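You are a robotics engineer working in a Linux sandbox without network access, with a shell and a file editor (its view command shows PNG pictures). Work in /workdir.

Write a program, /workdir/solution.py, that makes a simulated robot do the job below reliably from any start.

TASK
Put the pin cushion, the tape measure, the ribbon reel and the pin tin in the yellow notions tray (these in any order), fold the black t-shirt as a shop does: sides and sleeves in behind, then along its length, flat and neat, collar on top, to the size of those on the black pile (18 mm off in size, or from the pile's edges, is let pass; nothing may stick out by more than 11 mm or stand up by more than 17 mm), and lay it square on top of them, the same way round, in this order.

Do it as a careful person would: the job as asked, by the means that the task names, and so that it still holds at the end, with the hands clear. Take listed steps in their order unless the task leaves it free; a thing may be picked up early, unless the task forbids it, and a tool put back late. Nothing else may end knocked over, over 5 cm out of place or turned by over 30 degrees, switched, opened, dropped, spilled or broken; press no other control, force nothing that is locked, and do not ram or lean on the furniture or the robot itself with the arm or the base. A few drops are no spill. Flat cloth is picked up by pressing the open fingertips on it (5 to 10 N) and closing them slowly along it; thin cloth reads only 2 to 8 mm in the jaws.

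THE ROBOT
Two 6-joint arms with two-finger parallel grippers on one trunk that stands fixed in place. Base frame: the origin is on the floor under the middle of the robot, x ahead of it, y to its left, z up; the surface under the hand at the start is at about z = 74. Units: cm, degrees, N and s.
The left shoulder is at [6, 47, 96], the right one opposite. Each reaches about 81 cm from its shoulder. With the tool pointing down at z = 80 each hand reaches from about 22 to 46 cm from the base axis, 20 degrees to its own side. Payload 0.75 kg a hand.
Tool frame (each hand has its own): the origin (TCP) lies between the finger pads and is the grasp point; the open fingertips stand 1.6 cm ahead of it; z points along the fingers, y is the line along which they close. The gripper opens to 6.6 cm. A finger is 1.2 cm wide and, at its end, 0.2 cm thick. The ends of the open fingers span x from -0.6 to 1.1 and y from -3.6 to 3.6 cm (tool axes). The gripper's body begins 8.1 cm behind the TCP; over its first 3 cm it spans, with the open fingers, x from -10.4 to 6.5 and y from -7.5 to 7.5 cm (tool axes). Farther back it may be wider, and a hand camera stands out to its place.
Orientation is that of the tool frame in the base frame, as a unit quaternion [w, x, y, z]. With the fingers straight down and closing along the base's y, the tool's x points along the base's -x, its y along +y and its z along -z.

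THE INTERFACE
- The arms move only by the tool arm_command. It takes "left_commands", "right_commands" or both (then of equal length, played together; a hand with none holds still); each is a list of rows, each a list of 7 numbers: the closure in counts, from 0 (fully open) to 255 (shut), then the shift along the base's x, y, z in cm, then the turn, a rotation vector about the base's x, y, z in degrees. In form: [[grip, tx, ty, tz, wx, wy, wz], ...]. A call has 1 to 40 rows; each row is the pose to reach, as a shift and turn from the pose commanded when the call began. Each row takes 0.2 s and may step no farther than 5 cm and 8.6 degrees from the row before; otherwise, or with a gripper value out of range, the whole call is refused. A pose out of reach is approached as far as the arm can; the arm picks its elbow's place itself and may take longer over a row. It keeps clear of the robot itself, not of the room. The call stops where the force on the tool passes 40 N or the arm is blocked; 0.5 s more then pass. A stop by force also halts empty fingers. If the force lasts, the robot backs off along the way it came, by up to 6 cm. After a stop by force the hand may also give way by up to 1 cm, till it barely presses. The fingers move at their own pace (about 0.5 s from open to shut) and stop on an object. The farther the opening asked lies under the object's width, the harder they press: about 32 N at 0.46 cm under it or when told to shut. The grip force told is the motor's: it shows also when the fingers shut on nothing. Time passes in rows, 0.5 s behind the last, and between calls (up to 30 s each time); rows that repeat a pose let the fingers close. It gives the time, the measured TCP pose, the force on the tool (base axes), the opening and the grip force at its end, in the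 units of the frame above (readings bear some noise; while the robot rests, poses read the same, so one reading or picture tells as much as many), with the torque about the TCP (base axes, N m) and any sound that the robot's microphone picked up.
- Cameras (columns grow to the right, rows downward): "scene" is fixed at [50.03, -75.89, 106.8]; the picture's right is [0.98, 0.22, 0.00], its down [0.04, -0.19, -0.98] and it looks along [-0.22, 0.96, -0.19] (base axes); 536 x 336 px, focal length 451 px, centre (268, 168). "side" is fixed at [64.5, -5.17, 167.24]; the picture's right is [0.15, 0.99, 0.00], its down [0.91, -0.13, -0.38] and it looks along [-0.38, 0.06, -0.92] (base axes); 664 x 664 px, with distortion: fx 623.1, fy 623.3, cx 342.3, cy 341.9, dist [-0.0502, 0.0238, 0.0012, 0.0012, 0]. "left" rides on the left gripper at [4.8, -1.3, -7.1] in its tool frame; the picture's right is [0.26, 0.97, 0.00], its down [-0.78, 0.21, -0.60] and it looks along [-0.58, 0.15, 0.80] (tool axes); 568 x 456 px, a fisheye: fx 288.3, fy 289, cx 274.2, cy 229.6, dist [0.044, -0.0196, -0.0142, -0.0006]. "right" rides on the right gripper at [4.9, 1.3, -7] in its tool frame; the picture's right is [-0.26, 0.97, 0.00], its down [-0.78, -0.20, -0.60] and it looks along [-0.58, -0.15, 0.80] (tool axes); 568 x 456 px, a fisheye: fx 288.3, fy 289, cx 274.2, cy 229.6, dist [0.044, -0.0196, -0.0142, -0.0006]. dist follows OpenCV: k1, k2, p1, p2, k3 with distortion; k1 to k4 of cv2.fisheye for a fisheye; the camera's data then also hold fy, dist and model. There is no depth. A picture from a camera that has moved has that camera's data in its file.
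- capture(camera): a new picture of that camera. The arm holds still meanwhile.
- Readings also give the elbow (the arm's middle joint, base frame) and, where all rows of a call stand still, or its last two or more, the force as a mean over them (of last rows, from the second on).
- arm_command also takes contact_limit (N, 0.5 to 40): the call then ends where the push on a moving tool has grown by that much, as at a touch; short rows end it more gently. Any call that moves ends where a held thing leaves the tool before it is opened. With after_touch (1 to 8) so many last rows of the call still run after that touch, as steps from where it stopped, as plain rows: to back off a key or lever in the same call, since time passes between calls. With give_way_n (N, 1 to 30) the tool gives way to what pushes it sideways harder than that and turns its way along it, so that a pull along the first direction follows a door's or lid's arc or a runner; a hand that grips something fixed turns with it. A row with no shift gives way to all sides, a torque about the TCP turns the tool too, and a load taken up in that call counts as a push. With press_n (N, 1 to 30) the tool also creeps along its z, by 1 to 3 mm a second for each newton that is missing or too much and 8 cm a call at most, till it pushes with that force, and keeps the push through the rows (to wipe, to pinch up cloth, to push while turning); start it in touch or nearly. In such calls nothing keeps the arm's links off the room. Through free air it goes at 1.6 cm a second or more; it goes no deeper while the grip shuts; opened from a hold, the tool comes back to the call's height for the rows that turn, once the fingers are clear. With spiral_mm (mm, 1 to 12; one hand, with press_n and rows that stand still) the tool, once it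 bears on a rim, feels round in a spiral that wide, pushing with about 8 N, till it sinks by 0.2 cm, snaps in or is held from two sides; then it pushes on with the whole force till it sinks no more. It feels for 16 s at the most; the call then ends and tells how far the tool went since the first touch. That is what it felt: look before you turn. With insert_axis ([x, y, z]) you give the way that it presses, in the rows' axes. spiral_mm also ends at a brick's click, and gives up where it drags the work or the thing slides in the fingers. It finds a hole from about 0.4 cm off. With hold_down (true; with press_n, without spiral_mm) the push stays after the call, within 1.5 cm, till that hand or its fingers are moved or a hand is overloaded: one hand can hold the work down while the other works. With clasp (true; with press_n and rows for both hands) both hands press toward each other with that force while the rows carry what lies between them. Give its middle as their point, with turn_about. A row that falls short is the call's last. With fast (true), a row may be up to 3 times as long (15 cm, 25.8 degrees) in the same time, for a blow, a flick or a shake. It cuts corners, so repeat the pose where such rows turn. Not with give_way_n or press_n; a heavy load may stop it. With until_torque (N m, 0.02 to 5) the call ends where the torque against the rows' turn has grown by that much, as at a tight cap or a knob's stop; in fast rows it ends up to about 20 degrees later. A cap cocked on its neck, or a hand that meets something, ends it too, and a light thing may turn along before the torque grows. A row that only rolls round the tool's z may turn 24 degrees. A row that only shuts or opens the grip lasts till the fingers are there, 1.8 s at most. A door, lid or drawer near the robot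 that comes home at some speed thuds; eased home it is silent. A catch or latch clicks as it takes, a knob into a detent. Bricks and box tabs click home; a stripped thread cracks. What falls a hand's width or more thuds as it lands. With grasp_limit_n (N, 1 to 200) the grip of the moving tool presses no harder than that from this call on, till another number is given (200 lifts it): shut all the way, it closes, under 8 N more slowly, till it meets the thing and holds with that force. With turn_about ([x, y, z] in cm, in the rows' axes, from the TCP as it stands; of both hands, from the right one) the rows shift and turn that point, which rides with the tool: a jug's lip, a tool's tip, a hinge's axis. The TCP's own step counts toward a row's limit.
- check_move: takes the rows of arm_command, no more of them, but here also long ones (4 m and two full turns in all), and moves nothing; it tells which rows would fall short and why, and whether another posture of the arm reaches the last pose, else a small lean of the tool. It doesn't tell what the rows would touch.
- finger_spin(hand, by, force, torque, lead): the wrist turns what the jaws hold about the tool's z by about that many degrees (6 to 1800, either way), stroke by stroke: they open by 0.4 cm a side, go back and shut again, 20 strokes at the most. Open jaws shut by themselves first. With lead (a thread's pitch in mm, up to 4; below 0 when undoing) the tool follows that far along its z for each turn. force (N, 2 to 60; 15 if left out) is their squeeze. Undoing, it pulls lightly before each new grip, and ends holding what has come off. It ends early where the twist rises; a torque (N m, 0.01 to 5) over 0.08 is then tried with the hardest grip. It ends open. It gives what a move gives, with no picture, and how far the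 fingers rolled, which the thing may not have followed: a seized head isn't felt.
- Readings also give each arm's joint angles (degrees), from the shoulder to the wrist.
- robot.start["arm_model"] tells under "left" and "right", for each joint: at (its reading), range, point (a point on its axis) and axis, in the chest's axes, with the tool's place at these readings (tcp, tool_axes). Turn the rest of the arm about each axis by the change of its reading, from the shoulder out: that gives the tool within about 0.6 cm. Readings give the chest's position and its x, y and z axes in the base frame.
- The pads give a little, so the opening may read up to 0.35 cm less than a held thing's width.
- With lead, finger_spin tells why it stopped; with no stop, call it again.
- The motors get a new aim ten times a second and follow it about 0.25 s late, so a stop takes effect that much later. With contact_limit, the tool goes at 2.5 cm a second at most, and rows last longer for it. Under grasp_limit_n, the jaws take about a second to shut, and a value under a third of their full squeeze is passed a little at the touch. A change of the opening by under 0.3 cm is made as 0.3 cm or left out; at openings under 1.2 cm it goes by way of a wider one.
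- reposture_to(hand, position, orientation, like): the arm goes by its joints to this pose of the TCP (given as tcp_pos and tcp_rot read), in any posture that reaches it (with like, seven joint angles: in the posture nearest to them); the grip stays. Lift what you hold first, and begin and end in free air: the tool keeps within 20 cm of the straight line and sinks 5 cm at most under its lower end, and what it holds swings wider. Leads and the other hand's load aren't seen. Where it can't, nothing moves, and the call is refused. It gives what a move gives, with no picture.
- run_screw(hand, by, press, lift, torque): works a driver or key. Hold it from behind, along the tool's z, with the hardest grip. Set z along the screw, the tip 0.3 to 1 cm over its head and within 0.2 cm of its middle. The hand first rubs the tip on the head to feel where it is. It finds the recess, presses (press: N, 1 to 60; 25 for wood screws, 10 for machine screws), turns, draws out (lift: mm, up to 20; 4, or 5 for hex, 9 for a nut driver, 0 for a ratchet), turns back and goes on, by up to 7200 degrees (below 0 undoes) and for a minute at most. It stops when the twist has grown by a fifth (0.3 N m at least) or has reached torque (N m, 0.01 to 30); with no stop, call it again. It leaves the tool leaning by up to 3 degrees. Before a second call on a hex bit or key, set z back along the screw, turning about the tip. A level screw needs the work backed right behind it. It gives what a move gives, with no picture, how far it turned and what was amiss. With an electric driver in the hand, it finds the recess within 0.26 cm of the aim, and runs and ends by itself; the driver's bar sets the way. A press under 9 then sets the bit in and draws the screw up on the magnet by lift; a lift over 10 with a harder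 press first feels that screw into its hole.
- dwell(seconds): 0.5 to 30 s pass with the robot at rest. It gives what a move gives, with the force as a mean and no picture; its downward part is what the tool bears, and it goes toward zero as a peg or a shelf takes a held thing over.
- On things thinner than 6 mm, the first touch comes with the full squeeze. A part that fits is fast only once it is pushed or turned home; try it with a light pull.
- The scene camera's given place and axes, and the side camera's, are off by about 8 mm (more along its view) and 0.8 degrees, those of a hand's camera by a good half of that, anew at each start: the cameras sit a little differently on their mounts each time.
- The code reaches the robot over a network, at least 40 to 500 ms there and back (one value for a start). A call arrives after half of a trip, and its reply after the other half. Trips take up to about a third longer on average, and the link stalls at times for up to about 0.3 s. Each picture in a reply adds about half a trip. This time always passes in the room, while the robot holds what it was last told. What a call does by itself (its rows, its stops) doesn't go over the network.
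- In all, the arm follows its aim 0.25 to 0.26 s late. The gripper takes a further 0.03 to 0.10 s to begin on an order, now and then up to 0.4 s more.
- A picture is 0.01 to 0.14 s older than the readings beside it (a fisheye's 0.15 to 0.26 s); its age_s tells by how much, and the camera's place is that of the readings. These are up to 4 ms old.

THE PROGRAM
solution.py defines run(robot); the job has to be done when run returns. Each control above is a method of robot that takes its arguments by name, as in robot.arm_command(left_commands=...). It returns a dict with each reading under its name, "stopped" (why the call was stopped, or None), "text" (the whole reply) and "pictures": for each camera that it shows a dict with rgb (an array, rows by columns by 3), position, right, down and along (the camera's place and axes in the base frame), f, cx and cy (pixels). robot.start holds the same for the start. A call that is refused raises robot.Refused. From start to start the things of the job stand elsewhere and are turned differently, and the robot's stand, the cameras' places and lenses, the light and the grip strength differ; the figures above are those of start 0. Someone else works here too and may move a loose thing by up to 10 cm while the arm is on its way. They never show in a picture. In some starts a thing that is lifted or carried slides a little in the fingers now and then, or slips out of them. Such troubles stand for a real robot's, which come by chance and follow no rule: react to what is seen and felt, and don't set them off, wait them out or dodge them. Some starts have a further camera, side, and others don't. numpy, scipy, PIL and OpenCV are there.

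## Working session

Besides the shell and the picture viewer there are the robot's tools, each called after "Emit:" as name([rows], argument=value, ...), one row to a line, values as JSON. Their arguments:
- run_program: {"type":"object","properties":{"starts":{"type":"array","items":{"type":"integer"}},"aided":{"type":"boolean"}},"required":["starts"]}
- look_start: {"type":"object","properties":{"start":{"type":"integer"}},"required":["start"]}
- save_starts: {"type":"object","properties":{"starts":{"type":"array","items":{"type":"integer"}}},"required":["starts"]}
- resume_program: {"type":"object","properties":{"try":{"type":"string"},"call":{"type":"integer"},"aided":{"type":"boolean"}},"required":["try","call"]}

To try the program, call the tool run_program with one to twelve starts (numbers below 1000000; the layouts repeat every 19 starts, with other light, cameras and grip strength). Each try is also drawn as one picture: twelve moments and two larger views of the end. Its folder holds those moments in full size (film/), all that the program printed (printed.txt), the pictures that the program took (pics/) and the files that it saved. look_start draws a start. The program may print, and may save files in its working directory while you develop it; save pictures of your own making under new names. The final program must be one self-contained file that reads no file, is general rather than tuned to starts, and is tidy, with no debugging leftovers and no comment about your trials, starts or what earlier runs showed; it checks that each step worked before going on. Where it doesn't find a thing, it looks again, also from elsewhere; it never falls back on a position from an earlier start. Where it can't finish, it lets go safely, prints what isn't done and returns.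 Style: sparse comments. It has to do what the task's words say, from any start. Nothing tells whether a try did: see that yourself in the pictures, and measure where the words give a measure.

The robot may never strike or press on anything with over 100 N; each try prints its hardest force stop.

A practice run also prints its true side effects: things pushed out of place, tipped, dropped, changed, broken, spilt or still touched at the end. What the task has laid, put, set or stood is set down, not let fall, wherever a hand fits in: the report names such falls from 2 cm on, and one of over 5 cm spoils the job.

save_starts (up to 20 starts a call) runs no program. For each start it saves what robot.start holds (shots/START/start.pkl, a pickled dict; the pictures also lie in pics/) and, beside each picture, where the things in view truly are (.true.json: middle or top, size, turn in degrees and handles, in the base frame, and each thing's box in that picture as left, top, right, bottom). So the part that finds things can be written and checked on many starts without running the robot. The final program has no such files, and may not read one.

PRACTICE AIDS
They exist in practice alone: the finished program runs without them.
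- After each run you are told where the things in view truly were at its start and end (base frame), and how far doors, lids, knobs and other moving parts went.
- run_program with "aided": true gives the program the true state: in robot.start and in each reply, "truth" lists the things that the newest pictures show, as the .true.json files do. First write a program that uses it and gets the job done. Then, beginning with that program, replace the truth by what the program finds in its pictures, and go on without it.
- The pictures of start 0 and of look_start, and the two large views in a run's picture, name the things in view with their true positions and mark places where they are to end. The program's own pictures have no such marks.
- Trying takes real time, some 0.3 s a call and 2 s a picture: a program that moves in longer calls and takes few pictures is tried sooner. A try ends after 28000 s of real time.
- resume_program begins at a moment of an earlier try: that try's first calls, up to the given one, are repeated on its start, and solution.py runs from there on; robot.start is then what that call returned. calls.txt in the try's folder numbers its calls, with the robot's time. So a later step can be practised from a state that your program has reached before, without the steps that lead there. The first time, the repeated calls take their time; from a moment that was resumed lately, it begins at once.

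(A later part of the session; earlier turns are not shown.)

View /workdir/tmp/a.png

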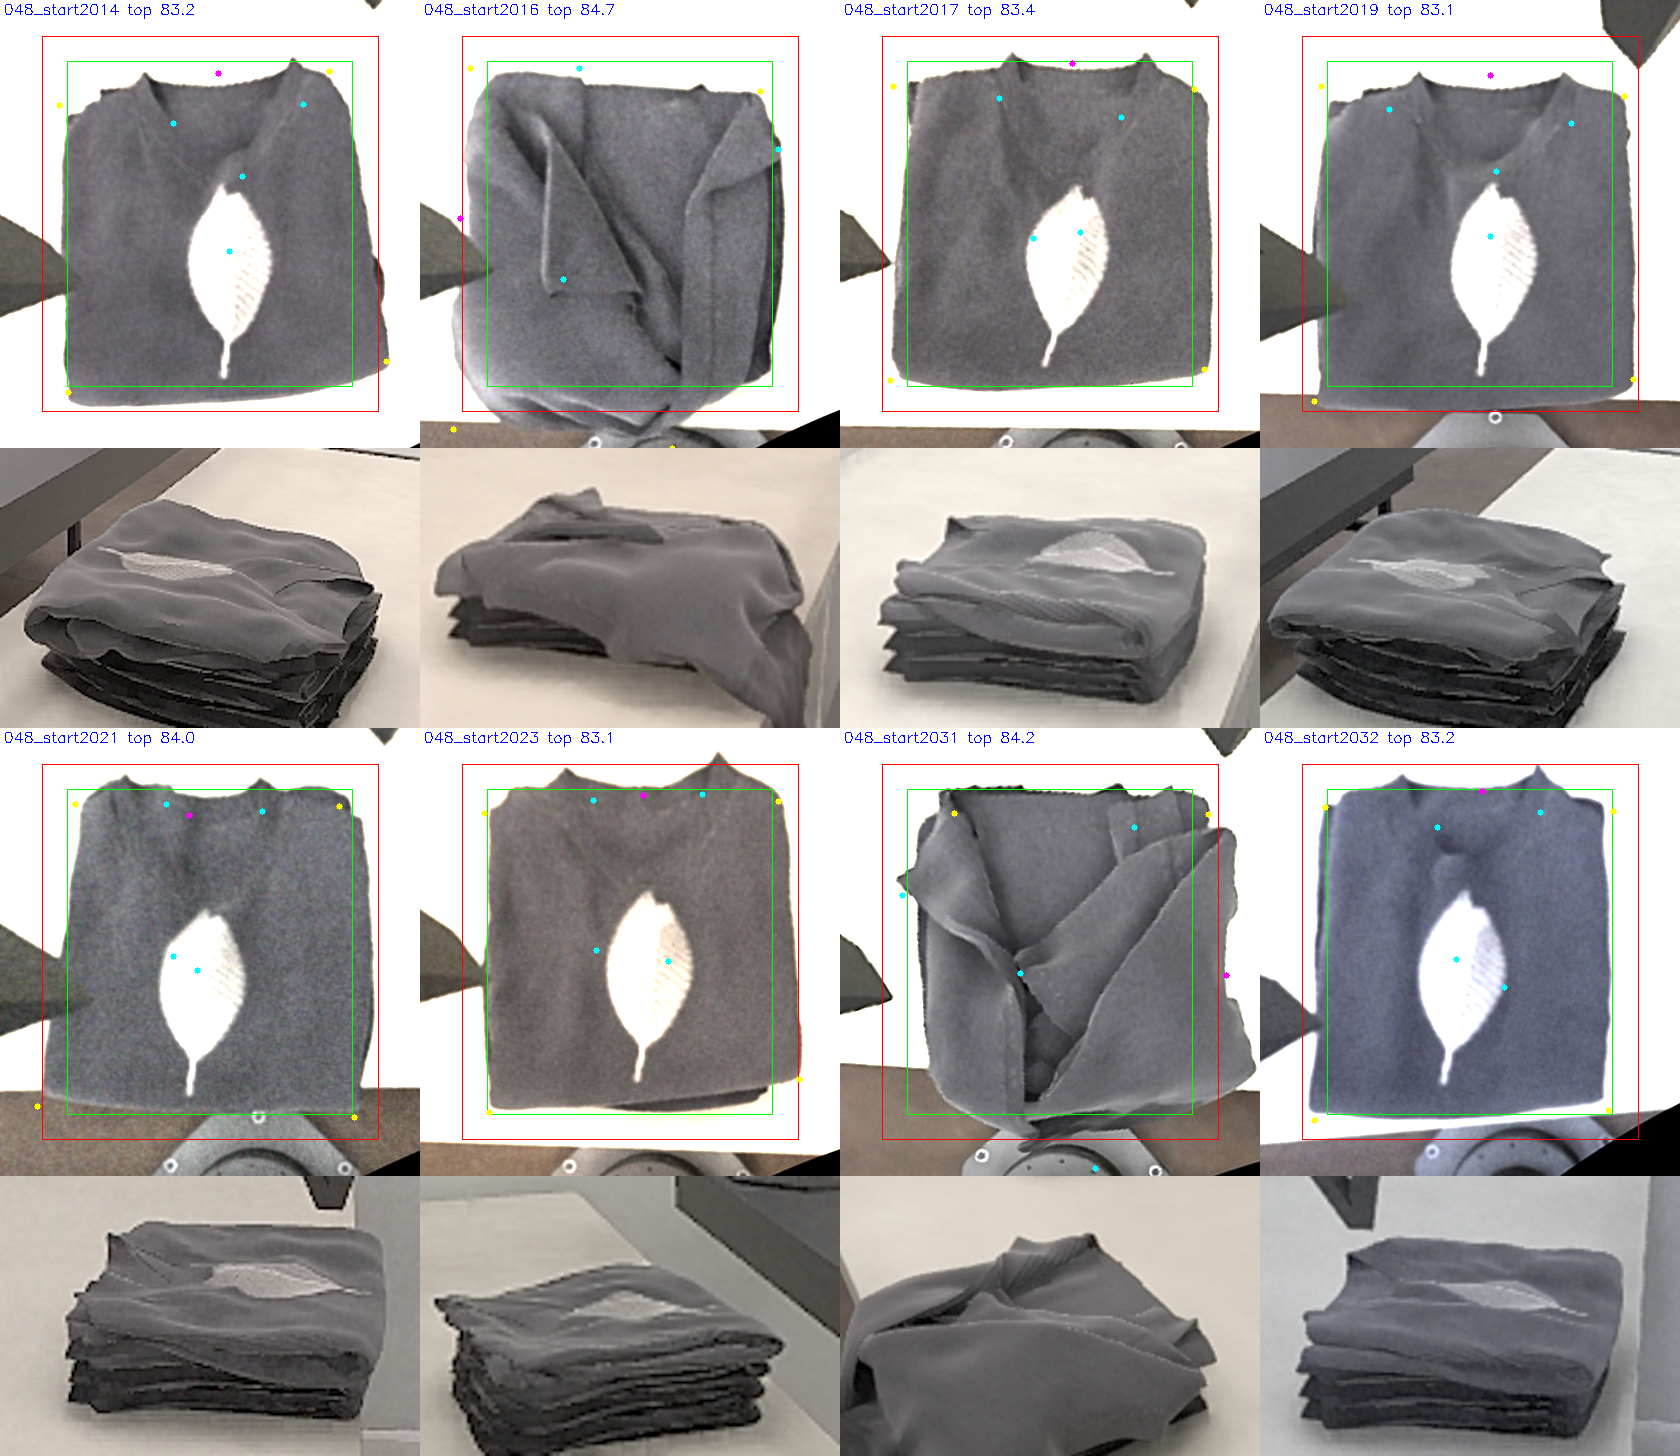

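```bash
cd /workdir; wc -l dev/*.py | tail -60; cat dev/a_motion.py
```

```text
     2 dev/_resume.py
   125 dev/_var.py
   281 dev/a_motion.py
   217 dev/b_vision.py
    58 dev/base0.py
   249 dev/c_notions.py
    65 dev/cal.py
    27 dev/cal2.py
    59 dev/cal3.py
    38 dev/cal4.py
    45 dev/cal5.py
    39 dev/cam.py
   206 dev/d_a_pile.py
   168 dev/d_cloth.py
   189 dev/d_spread.py
   103 dev/dbg.py
   342 dev/e_fold.py
    49 dev/exp1.py
    82 dev/exp10.py
    26 dev/exp11.py
    45 dev/exp12.py
    34 dev/exp13.py
    40 dev/exp14.py
    30 dev/exp15.py
    21 dev/exp16.py
    20 dev/exp17.py
     9 dev/exp18.py
    29 dev/exp19.py
    23 dev/exp2.py
    22 dev/exp20.py
    42 dev/exp21.py
    19 dev/exp22.py
    16 dev/exp23.py
    23 dev/exp24.py
    12 dev/exp25.py
    16 dev/exp26.py
   111 dev/exp27.py
    33 dev/exp28.py
    20 dev/exp29.py
    19 dev/exp3.py
    25 dev/exp4.py
    19 dev/exp5.py
    28 dev/exp6.py
    60 dev/exp7.py
    21 dev/exp8.py
    38 dev/exp9.py
    39 dev/f_main.py
    51 dev/lib10.py
   178 dev/old_motion.py
    17 dev/resume.py
    28 dev/tex.py
  3458 total
"""Clears the notions into their tray, folds the black t-shirt and lays it on the pile.

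Poses are those of the fingertips, in the base frame, in cm and degrees.
"""
from itertools import combinations, product

import cv2
import numpy as np
from scipy import ndimage
from scipy.optimize import least_squares
from scipy.spatial.transform import Rotation as Rot

HANDS = ("left", "right")
SIDE = {"left": 1.0, "right": -1.0}
SHOULDER = {h: np.array([6.0, 47.0 * SIDE[h], 96.0]) for h in HANDS}
UPPER_ARM, FOREARM, HAND, TIP, JAWS = 30.58, 30.0, 20.0, 1.6, 6.6
SOFTNESS = np.array([0, 0.025, 0.009, 0.1, 0.04, 0])
FRICTION = np.array([0.05, 0.8, 0.35, 0.2, 0.2, 0.1])
OPEN, SHUT = 0.0, 255.0
STILL = (None, None, None)
TABLE = 74.0
UP = np.array([0.0, 0.0, 1.0])
DOWN = Rot.from_matrix(np.diag([-1.0, 1.0, -1.0]))


class Trouble(Exception):
    """A step that could not be done."""


# ---------------------------------------------------------------- geometry

def norm(v):
    return float(np.linalg.norm(v))


def unit(v):
    return np.asarray(v, float) / (norm(v) + 1e-12)


def heading(v):
    return float(np.degrees(np.arctan2(v[1], v[0])))


def along(angle):
    return np.stack([np.cos(np.radians(angle)), np.sin(np.radians(angle))], -1)


def turned(points, angle):
    c, s = along(angle)
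    return np.asarray(points, float) @ np.array([[c, s], [-s, c]])


def wrap(angle, period=360.0):
    return (angle + period / 2) % period - period / 2


def at(xy, z):
    return np.array([xy[0], xy[1], z], float)


def other(hand):
    return HANDS[1 - HANDS.index(hand)]


def radial(hand, p):
    return heading(np.asarray(p)[:2] - SHOULDER[hand][:2])


def distance(hand, p):
    return norm(np.asarray(p)[:2] - SHOULDER[hand][:2])


def swing(toward, tilt):
    c, s = along(toward)
    return Rot.from_rotvec(np.radians(tilt) * np.array([s, -c, 0.0]))


def tool(yaw=0.0, tilt=0.0, toward=None):
    """Fingers down and closing across the heading yaw, then swung by tilt toward a heading."""
    return swing(yaw if toward is None else toward, tilt) * Rot.from_euler("z", yaw, degrees=True) * DOWN


def counts(width):
    return float(np.clip(SHUT * (1 - width / JAWS), OPEN, SHUT))


# ---------------------------------------------------------------- arms

class Posture:
    """The arm's joints for a fingertip pose; spare is the reach left over."""

    def __init__(self, hand, tip, rot):
        x, y, z = rot.as_matrix().T
        shoulder, wrist = SHOULDER[hand], tip - (HAND + TIP) * z
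        w = wrist - shoulder
        r, d = np.hypot(w[0], w[1]), norm(w)
        lowest = np.radians(81.0)
        if np.arctan2(r, w[2]) > lowest:
            spare = FOREARM - np.hypot(max(r - UPPER_ARM * np.sin(lowest), 0.0), w[2] - UPPER_ARM * np.cos(lowest))
        else:
            spare = UPPER_ARM + FOREARM - d
        self.spare = min(spare, d - 14.0)
        cos = min((UPPER_ARM ** 2 + d * d - FOREARM ** 2) / (2 * UPPER_ARM * d), 1.0)
        upper = np.arctan2(r, w[2]) - np.arccos(cos)
        out, side = np.array([w[0], w[1], 0.0]) / r, np.array([-w[1], w[0], 0.0]) / r
        elbow = shoulder + UPPER_ARM * (np.sin(upper) * out + np.cos(upper) * UP)
        fore = unit(wrist - elbow)
        under = fore[2] * out - (fore @ out) * UP
        twist = np.arctan2(z @ side, z @ under)
        hinge = np.cos(twist) * side - np.sin(twist) * under
        roll = np.arctan2(hinge @ x, hinge @ y)
        bend = np.arccos(fore[2]) - upper
        self.angles = np.degrees([np.arctan2(w[1], w[0]), upper, bend, twist, np.arccos(np.clip(fore @ z, -1, 1)), roll])
        self.axes = np.array([UP, side, side, fore, hinge, z])
        self.pivots = np.array([shoulder, shoulder, elbow, wrist, wrist, wrist])
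        self.tip, self.rot = tip, rot

    def lack(self, margin=1.2):
        """How far the pose lies outside what the arm does with ease."""
        twist, pitch, roll = self.angles[3:]
        beyond = max(18 - pitch, pitch - 119, 0) + max(abs(twist) - 100, 0) + max(abs(roll) - 165, 0)
        return max(margin - self.spare, 0) + 0.3 * beyond

    def response(self, point):
        """Turn and shift of a point of the hand for one degree of each joint."""
        return np.radians(self.axes.T), np.radians(np.cross(self.axes, point - self.pivots).T)

    def changed(self, by):
        """The fingertip pose after small changes of the joints."""
        turn, shift = self.response(self.tip)
        return self.tip + shift @ by, Rot.from_rotvec(turn @ by) * self.rot

    def sag(self):
        """How far the soft joints give under the hand's weight."""
        lever = self.tip - self.rot.apply([0, 0, 14.0]) - self.pivots
        return SOFTNESS * (np.cross(lever, -UP) * self.axes).sum(1)


def leaning(hand, tip, rot, margin=1.2):
    """The orientation rot, swung toward or away from the shoulder no more than the reach demands."""
    toward = radial(hand, tip)
    best, least = rot, np.inf
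    for tilt in sorted(np.arange(-60.0, 100.0, 1.5), key=abs):
        swung = swing(toward, tilt) * rot
        lack = Posture(hand, tip, swung).lack(margin)
        if lack == 0:
            return swung
        if lack < least:
            best, least = swung, lack
    return best


def between(start, goal, step, turn):
    """Evenly spaced rows from start (left out) to goal, within the given shift and turn."""
    n, turns = 1, {}
    for h, (p, r, _) in goal.items():
        turns[h] = (r * start[h][1].inv()).as_rotvec()
        shift = norm(p - start[h][0]) + TIP * norm(turns[h])
        n = max(n, int(np.ceil(shift / step)), int(np.ceil(np.degrees(norm(turns[h])) / turn)))
    return [{h: (p + s * (goal[h][0] - p), Rot.from_rotvec(s * turns[h]) * r, g + s * (goal[h][2] - g))
             for h, (p, r, g) in start.items()} for s in np.arange(1, n) / n] + [goal]


class Arms:
    """Moves the fingertips through waypoints, allowing for the joints' offsets, sag and friction."""

    def __init__(self, robot):
        self.robot = robot
        self.reply = robot.start
        self.offsets = {h: np.zeros(6) for h in HANDS}
        self.grip = {h: OPEN for h in HANDS}
        self.aim, self.sent, self.lead, self.unsure = {}, {}, {}, set()
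        for h in HANDS:
            self.take_over(h)

    def take_over(self, hand):
        """Goes on from where the hand has got to."""
        posture = Posture(hand, *self.reading(hand))
        self.aim[hand], self.sent[hand] = posture.changed(self.offsets[hand]), posture.changed(-posture.sag())
        self.lead[hand] = np.zeros(6)
        self.unsure.add(hand)

    def pin_down(self, hand):
        """After a move through free air, what the hand misses by tells the pose that was really commanded."""
        tip, rot = Posture(hand, *self.reading(hand)).changed(self.offsets[hand])
        (aim, aim_rot), (sent, sent_rot) = self.aim[hand], self.sent[hand]
        self.sent[hand] = sent + tip - aim, rot * aim_rot.inv() * sent_rot
        self.unsure.remove(hand)

    def reading(self, hand):
        w, x, y, z = self.reply[hand + "_tcp_rot"]
        rot = Rot.from_quat([x, y, z, w])
        return np.array(self.reply[hand + "_tcp_pos"], float) + rot.apply([0, 0, TIP]), rot

    def tip(self, hand):
        return Posture(hand, *self.reading(hand)).changed(self.offsets[hand])[0]

    def width(self, hand):
        return float(self.reply[hand + "_gripper_width"])

    def force(self, hand):
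        return np.array(self.reply[hand + "_force"], float)

    def move(self, paths, step=4.2, turn=7.5, rest=0, lean=True, **options):
        """paths: per hand, waypoints (tip, rot, grip), where None keeps the value before. True if all were reached."""
        rows = [{h: (*self.aim[h], self.grip[h]) for h in paths}]
        for i in range(max(map(len, paths.values()))):
            goal = {}
            for h, path in paths.items():
                point = path[i] if i < len(path) else STILL
                p, r, g = (old if new is None else new for new, old in zip(point, rows[-1][h]))
                p = np.asarray(p, float)
                goal[h] = (p, leaning(h, p, r) if lean and (point[0] is not None or point[1] is not None) else r, g)
            for row in between(rows[-1], goal, step, turn):
                if lean and row is not goal:
                    row = {h: (p, leaning(h, p, r, 0.6), g) for h, (p, r, g) in row.items()}
                rows += between(rows[-1], row, 4.6, 8.0)
        sent = [{h: (*self.sent[h], self.grip[h]) for h in paths}]
        angles = {h: Posture(h, *self.aim[h]).angles for h in paths}
        for row in rows[1:] + rest * rows[-1:]:
            command = {}
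            for h, (p, r, g) in row.items():
                posture = Posture(h, p, r)
                self.lead[h] = np.clip(self.lead[h] + wrap(posture.angles - angles[h]) / 0.3, -1, 1)
                angles[h], self.aim[h] = posture.angles, (p, r)
                command[h] = (*posture.changed(FRICTION * self.lead[h] - posture.sag() - self.offsets[h]), g)
            sent += between(sent[-1], command, 4.95, 8.55)
        done = all(self.play(sent[first:first + 40], options) for first in range(1, len(sent), 40))
        for h in paths:
            if not done:
                self.take_over(h)
            elif h in self.unsure and self.aim[h][0][2] > TABLE + 9 and norm(self.aim[h][0] - rows[0][h][0]) > 4:
                self.pin_down(h)
        return done

    def play(self, rows, options):
        commands = {}
        for h in rows[0]:
            p0, r0 = self.sent[h]
            tcp0 = p0 - r0.apply([0, 0, TIP])
            commands[h + "_commands"] = [
                np.r_[g, p - r.apply([0, 0, TIP]) - tcp0, (r * r0.inv()).as_rotvec(degrees=True)].tolist()
                for p, r, g in (row[h] for row in rows)]
        self.reply = self.robot.arm_command(**commands, **options)
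        done = not self.reply["stopped"] and "out of reach" not in self.reply["text"]
        for h, (p, r, self.grip[h]) in rows[-1].items():
            tip, rot = self.reading(h)
            self.sent[h] = p, r
            done &= norm(tip - p) < 4.5 and (rot * r.inv()).magnitude() < np.radians(11)
        return done

    def go(self, hand, tip=None, rot=None, grip=None, **options):
        return self.move({hand: [(tip, rot, grip)]}, **options)

    def reach(self, hand, tip, rot=None, grip=None, within=0.35):
        """Goes to a place and makes up for what is left of the way."""
        done = self.go(hand, tip, rot, grip, step=3.0)
        miss = tip - self.tip(hand)
        if done and norm(miss) > within:
            done = self.go(hand, tip + np.clip(miss, -1, 1))
        return done

    def rest(self, hand):
        """Lifts the open hand and brings it to its own side, by the joints if the straight way is barred."""
        tip, rot = np.array([34.0, 32 * SIDE[hand], 104.0]), tool()
        lifted = at(self.aim[hand][0], max(self.aim[hand][0][2], TABLE + 16))
        if not self.move({hand: [(lifted, None, None), (tip, rot, OPEN)]}):
            self.reply = self.robot.reposture_to(
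                hand=hand, position=(tip + TIP * UP).tolist(), orientation=np.roll(rot.as_quat(), 1).tolist(),
                like=list(self.robot.start[hand + "_joint angles"]))
            self.take_over(hand)

    def withdraw(self):
        """Sets down whatever the hands hold and takes them clear."""
        for h in HANDS:
            if self.grip[h] == SHUT:
                if self.width(h) > 0.04:
                    self.go(h, at(self.aim[h][0], TABLE + 1), contact_limit=10)
                self.go(h, grip=OPEN)
        for h in sorted(HANDS, key=lambda h: -self.aim[h][0][2]):
            self.rest(h)
```

```bash
cd /workdir; cat dev/d_cloth.py
```

```text
# ---------------------------------------------------------------- handling cloth

GATHER = 5.6


def level_tool(hand, xy, yaw):
    """The orientation nearest to tool(yaw), either way round, that reaches xy with both fingertips level."""
    outward = radial(hand, xy)
    turn = wrap(yaw - outward, 180)
    for share in (1, 0.8, 0.6, 0.4, 0.2, 0):
        for tilt in range(0, 46 if share == 0 else 40, 3):
            rot = tool(outward + share * turn, tilt)
            if Posture(hand, at(xy, TABLE), rot).lack(1.5) == 0:
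                return rot
    return tool(outward, 45)


def yaw_of(rot):
    return heading(rot.apply([-1.0, 0, 1.0]))


def pressing(hand, xy, rot):
    """The height to ask for so that the fingertips bear on the table: the arm is stiffer near its shoulder."""
    return TABLE - 0.2 + 0.9 * abs(rot.apply([1.0, 0, 0])[2]) + np.clip(0.015 * (55 - distance(hand, xy)), 0, 0.35)


class Slip(Trouble):
    """The cloth got away or does not lie as it should; it can be taken up anew."""


class Frame:
    """A place and a heading on the table; points in it are given as (ahead, left)."""

    def __init__(self, origin, yaw):
        self.origin, self.yaw = np.array(origin[:2], float), yaw

    def place(self, ahead, left):
        return self.origin + turned([ahead, left], self.yaw)

    def local(self, points):
        return turned(points - self.origin, -self.yaw)


class Cloth:
    """Sees the shirt on the table, pinches it up and lets it go."""

    def __init__(self, arms, eyes, pictures, near, left_end):
        self.arms, self.eyes, self.near = arms, eyes, near
        self.takes = self.lays = 0
        self.chart = Chart(near + 0.3, near + 58, -55, min(left_end - 1, 48), 0.3)
        chart = Chart(near + 1, near + 58, -88, 25, 0.4)
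        share, count = votes(pictures, chart, TABLE + 1, lambda colour: ~pale(colour) & ~yellow(colour))
        solid = ndimage.binary_fill_holes((share > 0.85) & (count > 1))
        blobs = sorted(chart.blobs(chart.grown(chart.grown(solid, -4), 4), 120)[:2], key=lambda b: chart.y[b].mean())
        if len(blobs) < 2:
            raise Trouble("the shirt and the pile could not be told apart")
        middle, yaw, length, width = chart.box(blobs[0])
        self.pile = Pile(arms, eyes, near, (*middle, wrap(yaw, 90)))

    def without_pile(self, picture, chart):
        scale = (picture.place[2] - TABLE) / (picture.place[2] - TABLE - self.pile.height)
        corners = np.vstack([self.pile.corners(), picture.place[:2] + scale * (self.pile.corners() - picture.place[:2])])
        cells = cv2.convexHull(np.round((corners - chart.origin)[:, ::-1] / chart.cell).astype(np.int32))
        return ~chart.grown(cv2.fillConvexPoly(np.zeros(chart.x.shape, np.uint8), cells, 1), 1.2)

    def silhouette(self, pictures):
        """Sets the shirt's mask on the chart, and the mask of its print; False if it is not in the pictures."""
        chart = self.chart
        black, bright = np.zeros((2, *chart.x.shape), bool)
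        for p in pictures:
            colour, seen = p.top(chart, TABLE + 0.3)
            seen &= self.without_pile(p, chart)
            black |= seen & dark(colour)
            bright |= seen & ~dark(colour)
        blobs = chart.blobs(chart.grown(chart.grown(black & ~bright, -0.4), 0.4), 40)
        if blobs:
            self.mask, self.pictures, self.seen = blobs[0], pictures, black | bright
            self.print = chart.grown(chart.grown(self.mask & bright, -0.6), 0.6)
        return bool(blobs)

    def survey(self):
        """Looks at the shirt with both hands, from elsewhere if it does not show."""
        x = np.clip(self.near + 7, 33, 39)
        for y, yaw in ((14, -15), (34, 5)):
            if self.silhouette(self.eyes.look({h: ((x, y * s, 112), tool(yaw * s)) for h, s in SIDE.items()})):
                return
        raise Trouble("the shirt is not to be seen")

    def extreme(self, direction):
        edge = outline(self.chart, self.mask)
        return edge[np.argmax(edge @ direction)]

    def corner(self, tip, depth=1.6):
        """The place to pinch a tip of the silhouette, and the heading into the cloth there."""
        around = self.mask & (np.linalg.norm(self.chart.xy - tip, axis=-1) < 4)
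        inward = unit(self.chart.xy[around].mean(0) - tip)
        return tip + depth * inward, heading(inward)

    def covered(self, frame, ahead, left):
        """The share of an oblong, given by its ranges in a frame, that the silhouette covers."""
        points = np.stack(np.meshgrid(np.arange(*ahead, 0.5), np.arange(*left, 0.5)), -1)
        return float(self.chart.sample(self.mask, frame.origin + turned(points, frame.yaw)).mean())

    def holds(self, hand):
        return self.arms.grip[hand] == SHUT and self.arms.width(hand) > 0.04

    def grasp(self, down, shut):
        """Plays the way down and the closing; True if all these hands then hold cloth."""
        self.arms.move(down)
        if not self.arms.move(shut, rest=1, grasp_limit_n=200):
            self.arms.move({h: [(None, None, SHUT)] for h in shut}, rest=2)
        return all(map(self.holds, shut))

    def gather(self, grasps, base=0.0):
        """grasps: {hand: (xy, rot)}. Presses the open fingertips on the cloth, base above the table, and shuts them."""
        down, shut = {}, {}
        for h, (xy, rot) in grasps.items():
            z = pressing(h, xy, rot) + base
            down[h] = [(at(xy, z + dz), rot, counts(GATHER)) for dz in (8, 2.2, 0.8, 0)]
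            shut[h] = [(at(xy, z + 0.3 * s), None, counts(GATHER * (1 - s))) for s in (0.2, 0.4, 0.6, 0.8, 1)]
        return self.grasp(down, shut)

    def pinch(self, grasps):
        """grasps: {hand: (xy, yaw)}. Gathers the cloth there, closing across that heading as far as the reach allows."""
        return self.gather({h: (xy, level_tool(h, xy, yaw)) for h, (xy, yaw) in grasps.items()})

    def pegs(self, grasps, depth=1.8, margin=0.8):
        """grasps: {hand: (place on the outline, heading into the cloth, rot)}. Pinches the edge from outside, deeper after a miss."""
        for more in (0.0, 1.0, 2.0):
            down, shut, opening = {}, {}, depth + margin + more
            for h, (edge, into, rot) in grasps.items():
                if not self.holds(h):
                    closing = rot.apply([0, 1.0, 0])
                    closing *= np.sign(closing[:2] @ along(into))
                    onward, inside = at(unit(closing[:2]), 0), at(along(into), 0)
                    outer = at(edge, pressing(h, edge, rot) - 0.1 * more) - margin * onward
                    outer += (1.3 + more) * (inside - (inside @ onward) * onward)
                    down[h] = [(outer + opening / 2 * closing + dz * UP, rot, counts(opening)) for dz in (4 if more else 7, 2.2, 0.8, 0)]
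                    shut[h] = [(outer + 0.75 * s * opening * onward + (1 - s) * opening / 2 * closing, None, counts(opening * (1 - s)))
                               for s in (0.25, 0.5, 0.75, 1)]
            if self.grasp(down, shut):
                return True
        self.let_go(grasps)
        return False

    def bear(self, paths, hands=HANDS, **options):
        """A move with cloth in these hands."""
        if not self.arms.move(paths, **options) or not all(map(self.holds, hands)):
            raise Slip("the shirt slipped from the fingers")

    def let_go(self, hands, opening=4.0, lift=7.0):
        self.arms.move({h: [(None, None, counts(opening)), (self.arms.aim[h][0] + lift * UP, None, None)] for h in hands})

    def lay_down(self, hands, onward, far=3.5):
        """Opens the fingers and strokes the pinched edge flat in a heading."""
        stroke = at(far * along(onward), 0)
        self.arms.move({h: [(None, None, counts(2.4))] + [(self.arms.aim[h][0] + share * stroke + dz * UP, None, None)
                                                           for share, dz in ((0.7, 0), (1, 2), (1, 7))] for h in hands}, step=2.5)

    def shove(self, start, goal, ahead, half, thickness=0.3):
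        """Slides the shirt from one frame to another, under a light press of both hands side by side."""
        z = TABLE + thickness
        self.arms.move({h: [(at(start.place(ahead, half * s), z + dz), tool(-45 * s, 35), counts(2.0)) for dz in (6, 1.3, 0)]
                        for h, s in SIDE.items()})
        self.arms.move({h: [(at(goal.place(ahead, half * s), z + dz), None, None) for dz in (0, 1.5, 6)]
                        for h, s in SIDE.items()}, step=1.8)
```

```bash
cd /workdir; cat dev/d_spread.py dev/f_main.py dev/dbg.py
```

```text
# ---------------------------------------------------------------- spreading the shirt out

LENGTH, HALF = 48.5, 17.2
SHAPE = np.array([[-1.3, 0], [-1, 3], [0, 5.2], [-5.5, 17.5], [-9, 24.5], [-18.5, 21.5], [-19.5, HALF], [-LENGTH, HALF]])


class Spreader(Cloth):
    """Works the shirt from any heap to lying flat, face down, with its hem toward the robot."""

    def trail(self, hand):
        """Lets the shirt hang from one hand, then draws it out over the table, so that its lowest point trails last."""
        s, free, arms = SIDE[hand], other(hand), self.arms
        x = max(self.near + 15, 38)
        top = np.array([x, s * (47 - np.sqrt(70 ** 2 - (x - 6) ** 2)), 132])
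        end = np.array([x - 8, top[1] + 57 * s, 91])
        self.bear({hand: [(arms.aim[hand][0] + 8 * UP, None, None), (top, tool(radial(hand, top), 60), None), STILL, STILL,
                          (end, tool(radial(hand, end), 15), None)],
                   free: [(arms.aim[free][0] + 8 * UP, None, OPEN), ((x - 10, -38 * s, 104), tool(), None), STILL, STILL,
                          ((x - 5, -5 * s, 104), tool(), None)]}, [hand], rest=2)
        return unit(top[:2] - end[:2])

    def take_lowest(self, hand, way):
        watch = self.arms.aim[hand]
        for depth in (1.5, 2.5, 4):
            if self.silhouette([self.eyes.picture(hand)]):
                log("LOWEST", hand, self.extreme(way))
                side_shot(self.arms)
                if self.pinch({hand: self.corner(self.extreme(way), depth)}):
                    return
                self.let_go([hand])
                self.arms.go(hand, *watch, OPEN, rest=2)
            else:
                self.arms.go(hand, watch[0] - at(3 * depth * way, -4), rest=2)
        raise Slip("the shirt's lowest point could not be pinched")

    def chain(self, hand):
        """From one hold, the hands take the lowest point in turn, till they have two corners far apart."""
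        for _ in range(3):
            self.take_lowest(other(hand), self.trail(hand))
            span, hand = norm(self.arms.tip("left") - self.arms.tip("right")) + 2, other(hand)
            log("SPAN", span)
            if span > 47:
                break
        self.stretch(span, self.near + 3.5, 35)
        self.lays = 0

    def side_by_side(self, span, yaws, toward, points, shift=0.0, **options):
        """Moves both hands, span apart, through points (x, z, tilt)."""
        self.bear({h: [((x, s * span / 2 + shift, z), tool(yaws[h], tilt, -toward * s), None) for x, z, tilt in points]
                   for h, s in SIDE.items()}, **options)

    def raise_both(self, z):
        self.bear({h: [(at(self.arms.aim[h][0], z), None, None)] for h in HANDS})

    def stretch(self, span, end, drop, shift=0.0):
        """Hangs the shirt between the hands and lays it down toward the robot."""
        end = max(end, 26.5)
        far = min(end + drop + 3, 75 - 0.45 * abs(shift))
        self.raise_both(92)
        self.side_by_side(span, {"left": -50, "right": 50}, 50,
                          [(48, TABLE + drop + 8, 40), (far, TABLE + drop + 4, 50), (end, TABLE + 2, 10)], shift)
        self.let_go(HANDS)

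    def span(self, grasped):
        """How far apart the hands can hold what they have just taken from the table."""
        if not grasped:
            self.let_go(HANDS)
            raise Slip("a corner of the shirt could not be pinched")
        return norm(self.arms.aim["left"][0] - self.arms.aim["right"][0]) + 0.6

    def neighbours(self):
        """If the shirt lies folded along a diagonal: two corners next to each other, and the hand that gets the far one."""
        tips = {h: self.extreme([-0.4, s]) for h, s in SIDE.items()}
        fold = Frame((tips["left"] + tips["right"]) / 2, heading(tips["left"] - tips["right"]) - 90)
        far = self.extreme(along(fold.yaw))
        ahead, left = fold.local(far)
        log("diagonal?", tips, ahead, left)
        hand = "left" if left > 0 else "right"
        if norm(tips["left"] - tips["right"]) > 46 and 19 < ahead < 39 and abs(left) < 22 and distance(hand, far) < 73:
            return {**tips, hand: far}, hand

    def lay_by_neighbours(self, tips, hand):
        """Two sleeves leave the hem far off; the nearer pair of a sleeve and a hem corner leaves it at that hand's side."""
        span = self.span(self.pinch({h: self.corner(tip) for h, tip in tips.items()}))
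        if span > 41:
            self.stretch(span, self.near - 1.5, 38)
        else:
            self.stretch(span, max(self.near + 3.5, 31.5), 36, -8 * SIDE[hand])

    def hem(self):
        """Frame in the middle of the hem, heading out of the shirt, and half its length, if the hem lies open."""
        found = []
        for out in range(0, 360, 15):
            left, right = self.extreme(along(out + 45)), self.extreme(along(out - 45))
            edge, half = Frame((left + right) / 2, heading(left - right) - 90), norm(left - right) / 2
            if abs(half - HALF) < 1.8 and max(left[0], right[0]) > self.near + 1.5:
                missing = 1 - self.covered(edge, (-15, -1.5), (2 - half, half - 2))
                beside = sum(self.covered(edge, (-15, -1.5), side) for side in ((half + 2.5, half + 6), (-half - 6, -half - 2.5)))
                beyond = self.covered(edge, (1.5, 4), (-half, half))
                if missing < 0.06 and beside < 0.1 and beyond < 0.1:
                    found.append((abs(half - HALF) + 10 * (missing + beside + beyond), edge, half))
        log("hem?", [(f[0], f[1].origin, f[1].yaw, f[2]) for f in found[:1] + found[-1:]])
        return min(found, key=lambda f: f[0])[1:] if found else None

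    def use_hem(self, edge, half):
        """Lays the shirt by its hem if both corners can be had; else brings them nearer, or takes one of them."""
        ends = [(edge.place(0, s * half), edge.yaw - 135 * s) for s in (1, -1)]
        corners = min((dict(zip(HANDS, pair)) for pair in (ends, ends[::-1])),
                      key=lambda pair: sum(distance(h, pair[h][0]) ** 2 for h in HANDS))
        reach = {h: distance(h, corners[h][0]) for h in HANDS}
        if all(reach[h] < 68.5 and corners[h][0][0] > max(self.near + 1, 24.5, 0.6 * reach[h] - 11) for h in HANDS):
            self.lay_by_hem(corners)
        elif abs(wrap(edge.yaw)) < 40:
            self.shove(edge, Frame((min(edge.origin[0] - 2, 59), 0), 0), -9, 11)
        else:
            hand = max(HANDS, key=lambda h: corners[h][0][0])
            self.lays += 9 * (not self.pinch({hand: self.corner(corners[hand][0])}))

    def lay_by_hem(self, corners):
        """Hangs the shirt from the corners of its hem and draws it down toward the robot in one sweep."""
        line = heading(corners["left"][0] - corners["right"][0])
        rots = {h: level_tool(h, corners[h][0], line) for h in HANDS}
        span = self.span(self.pegs({h: (*corners[h], rots[h]) for h in HANDS}))
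        yaws = {h: np.copysign(90, wrap(yaw_of(rots[h]) + 90 - line)) for h in HANDS}
        self.raise_both(88)
        self.side_by_side(span, yaws, 22, [(48, 125, 60)])
        self.side_by_side(span, yaws, 22, [(71, 124, 80), (69, 116, 72), (50, 97, 45), (30, 77, 10), (24.5, 75.3, 0)], step=4.6, turn=8)
        self.lay_down(HANDS, 180, 1.5)

    def fit_shape(self):
        """Frame between the collar's tips of a shirt that lies flat, collar away; None if it does not."""
        sheet = Chart(-75, 25, -45, 45, 0.3)
        polygon = (np.vstack([SHAPE, SHAPE[::-1] * [1, -1]]) - sheet.origin)[:, ::-1] / sheet.cell
        inside = cv2.fillPoly(np.zeros(sheet.x.shape, np.uint8), [np.round(polygon).astype(np.int32)], 1)
        depth = sheet.cell * (ndimage.distance_transform_edt(inside) - ndimage.distance_transform_edt(1 - inside))
        edge = outline(self.chart, self.mask)
        edge = edge[(edge[:, 0] > self.near + 1.5) & (self.chart.sample(self.chart.grown(self.seen, -1.0), edge) > 0.5)]
        if self.chart.area(self.mask) < 900:
            return None

        def misses(pose):
            return sheet.sample(depth, Frame(pose, pose[2]).local(edge))

        start = [edge[:, 0].max(), self.chart.y[self.mask].mean(), 0]
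        pose = least_squares(misses, start, loss="cauchy", x_scale=[1, 1, 2], max_nfev=40).x
        frame = Frame(pose, pose[2])
        body = np.abs(frame.local(edge)[:, 1]) < HALF + 2
        log("flat?", pose, np.percentile(np.abs(misses(pose)[body]), [50, 90, 100]), self.chart.area(self.print))
        if np.percentile(np.abs(misses(pose)[body]), 90) < 2 and abs(frame.yaw) < 20:
            return frame

    def take_any(self):
        """Pinches a tip within reach: the one farthest from the shirt's middle, and the next time the one farthest ahead."""
        middle = self.chart.xy[self.mask].mean(0)
        hand = "right" if middle[1] < 3 else "left"
        self.arms.rest(other(hand))
        self.silhouette(self.pictures + [self.eyes.look_at(hand, middle, 38, -10 * SIDE[hand])])
        edge = outline(self.chart, self.mask)
        score = edge[:, 0] if self.takes % 2 else np.linalg.norm(edge - middle, axis=1)
        score = score - 5 * np.maximum(np.linalg.norm(edge - SHOULDER[hand][:2], axis=1) - 68, 0)
        score -= 5 * np.maximum(max(self.near, 25) + 2 - edge[:, 0], 0)
        self.takes += 1
        for depth in (1.5, 4, 7):
            if self.pinch({hand: self.corner(edge[score.argmax()], depth)}):
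                return
            self.let_go([hand])

    def advance(self):
        """One step toward the flat lay, chosen by how the shirt lies; returns its frame once it is flat and face down."""
        for hand in HANDS:
            if self.holds(hand):
                return self.chain(hand)
        self.survey()
        side_shot(self.arms)
        frame = self.fit_shape()
        if frame and self.chart.area(self.print) < 10:
            return frame
        self.lays += 1
        if frame:
            # Face up: with the hands on each other's sides of the shirt, the next lay comes out face down.
            self.pinch({"right": (frame.place(max(self.near + 4, 31) - frame.origin[0], 11), 70)})
        elif self.lays < 7 and (hem := self.hem()):
            self.use_hem(*hem)
        elif self.lays < 3 and (pair := self.neighbours()):
            self.lay_by_neighbours(*pair)
        else:
            self.take_any()


# ---------------------------------------------------------------- the job

def attempt(arms, what, step):
    """Does a step and takes the hands clear; if it fails, says so and returns False."""
    try:
        try:
            step()
        finally:
            arms.withdraw()
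    except Exception as trouble:
        log("FAILED", what, __import__("traceback").format_exc())
        print("Not done: %s (%s)" % (what, trouble))
        return False
    return True


def work(arms):
    eyes = Eyes(arms)
    pictures = eyes.calibrate()
    near, left_end = table_edges(pictures)
    notions = Notions(arms, eyes, pictures, near, left_end)
    shirt = Stacker(arms, eyes, pictures, near, left_end)
    keep(arms=arms, eyes=eyes, notions=notions, cloth=shirt, pile=shirt.pile)
    arms.rest("right")
    if attempt(arms, "putting the notions in the tray, and all that follows", notions.clear_away):
        attempt(arms, "folding the shirt and laying it on the pile", shirt.stack)
        attempt(arms, "putting the pile back", shirt.pile.put_back)
    if attempt(arms, "putting the tray back", notions.put_back_tray):
        attempt(arms, "keeping the notions in the tray", lambda: notions.clear_away(aside=False))
    log("END"); shirt.pile.sight()
    side_shot(arms)
    side_shot(arms, "scene")


def run(robot):
    arms = Arms(robot)
    attempt(arms, "finding the things, and all that follows", lambda: work(arms))


import time as _time, pickle as _pickle
_T0 = _time.time()
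_N = [0]
_DATA = []
_TRUTH = {}
_LAST = []
def _fmt(x):
    if isinstance(x, (np.ndarray, float, np.floating)): return np.round(x, 2).tolist()
    if isinstance(x, (tuple, list)): return [_fmt(v) for v in x]
    if isinstance(x, dict): return {k: _fmt(v) for k, v in x.items()}
    return x
def log(*a):
    with open("log.txt", "a") as f:
        print("[%4.0f]" % (_time.time() - _T0), *[_fmt(x) for x in a], file=f)
def _keep(name, *what):
    with open(name, "ab") as f:
        _pickle.dump(what, f)
_play0 = Arms.play
_STATE = {}
def _snapshot():
    out = {}
    for k, o in _STATE.items():
        out[k] = (type(o).__name__, {a: v for a, v in vars(o).items() if a not in ("robot", "arms", "eyes", "clear", "check", "mask", "pictures", "seen", "fold", "notions", "pile") and (a, k) != ("print", "cloth")})
        d = out[k][1]
        if "reply" in d: d["reply"] = {a: v for a, v in d["reply"].items() if a not in ("pictures", "truth", "text", "arm_model")}
        if "chart" in d: c = d["chart"]; d["chart"] = (c.x[0, 0], c.x[-1, 0] + c.cell / 2, c.y[0, 0], c.y[0, -1] + c.cell / 2, c.cell)
    try: _pickle.dumps(out)
    except Exception as e: return log("NOSNAP", e)
    _keep("state.pkl", _N[0], out)
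def restore(robot, **classes):
    import base64
    _, name, (n, state, (e, cl)) = min(_pickle.loads(base64.b64decode(_RESUME)), key=lambda r: abs(r[0] - robot.start["time_s"]))
    _LAST.append(name); globals()["WHICH"] = name; _LAST.clear(); log("RESUME", name, robot.start["time_s"], _time.time())
    _N[0] = n
    _keep("calib.pkl", e, cl)
    for k, (cls, d) in state.items():
        o = _STATE[k] = object.__new__(classes.get(k) or globals()[cls])
        vars(o).update(d)
        if "chart" in d: o.chart = Chart(*d["chart"])
    for k, o in _STATE.items():
        if k != "arms": o.arms = _STATE["arms"]
        if k not in ("arms", "eyes"): o.eyes = _STATE["eyes"]
    _STATE["cloth"].pile = _STATE["pile"]
    vars(_STATE["pile"]).setdefault("overhang", 0.0)
    vars(_STATE["cloth"]).setdefault("lays", 0)
    vars(_STATE["pile"]).setdefault("mark", None)
    vars(_STATE["pile"]).setdefault("print", None)
    _STATE["arms"].robot = robot
    vars(_STATE["arms"]).setdefault("unsure", set(HANDS))
    _STATE["eyes"].clear = {h: cv2.imdecode(np.frombuffer(c, np.uint8), 0) for h, c in cl.items()}
    return _STATE
def keep(**k):
    _STATE.update(k)
    log("table", k["cloth"].near, k["notions"].aside, "pile", k["pile"].pose, "tray", k["notions"].tray)
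def _play1(self, rows, options):
    before = dict(self.sent)
    ok = _play0(self, rows, options)
    _N[0] += 1
    for h in rows[-1]:
        p, r = self.aim[h]
        log("#%d t=%.1f" % (_N[0], self.reply["time_s"]), h[0], len(rows), "to", np.round(p, 1), "tilt %d" % np.degrees(np.arccos(min(1, -r.as_matrix()[2, 2]))), "err", np.round(self.tip(h) - p, 1),
            "F", np.round(self.reply[h + "_force"]).astype(int), "w", self.width(h), options or "", self.reply["stopped"] or "", "" if ok else "NOTOK")
    if not ok or "out of reach" in self.reply["text"] or "sound" in self.reply["text"]:
        log("TEXT", [l for l in self.reply["text"].split("\n") if not l.startswith(("left_", "right_", "chest", "time_s", "left j", "right j"))])
    _keep("moves.pkl", _N[0], before, rows, {k: v for k, v in self.reply.items() if k not in ("pictures", "truth")}, dict(self.sent), dict(self.grip))
    _snapshot()
    return ok
Arms.play = _play1
def _shot1(self, hand):
    reply = self.arms.robot.capture(camera=hand)
    _LAST[:] = reply.get("truth", [])
    _N[0] += 1
    for t in reply.get("truth", []):
        _TRUTH[t["name"]] = t
    t = [x for x in reply.get("truth", []) if x["name"] == "black t-shirt"]
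    log("#%d pic" % _N[0], hand, t and {k: t[0].get(k) for k in ("own_corners", "neck", "lies_open", "top_z")} or "")
    _keep("shots.pkl", _N[0], hand, {k: v for k, v in reply["pictures"][hand].items() if k != "rgb"}, self.arms.reading(hand), reply.get("truth"))
    return Picture(reply["pictures"][hand], hand, *self.arms.reading(hand))
Eyes.shot = _shot1
_fit0 = fit_errors
def fit_errors(pictures, clear):
    e, n = _fit0(pictures, clear)
    log("calib", n, e)
    _keep("calib.pkl", e, {h: cv2.imencode(".png", c)[1].tobytes() for h, c in clear.items()})
    return e, n
def side_shot(arms, cam="side"):
    reply = arms.robot.capture(camera=cam)
    _N[0] += 1
    for t in reply.get("truth", []):
        _TRUTH[t["name"]] = t
    t = [x for x in reply.get("truth", []) if x["name"] == "black t-shirt"]
    log("#%d pic" % _N[0], cam, t and {k: t[0].get(k) for k in ("own_corners", "neck", "lies_open", "top_z")} or "")
_measure0, _push0 = Pile.measure, Pile.push
def _measure1(self):
    p = _measure0(self)
    log("PILE", self.pose, self.size, np.r_[getattr(self, 'last', (0, 0))], [t["centre"][:2] + [t["yaw"] + 90] for t in sorted(_LAST, key=lambda t: t.get("centre", [0] * 3)[2]) if "folded" in t["name"]])
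    return p
def _push1(self, *a):
    log("PUSH", a[1:], "expect", pushed(self.pose, self.size, *a[1:])[0])
    _push0(self, *a)
Pile.measure, Pile.push = _measure1, _push1
```

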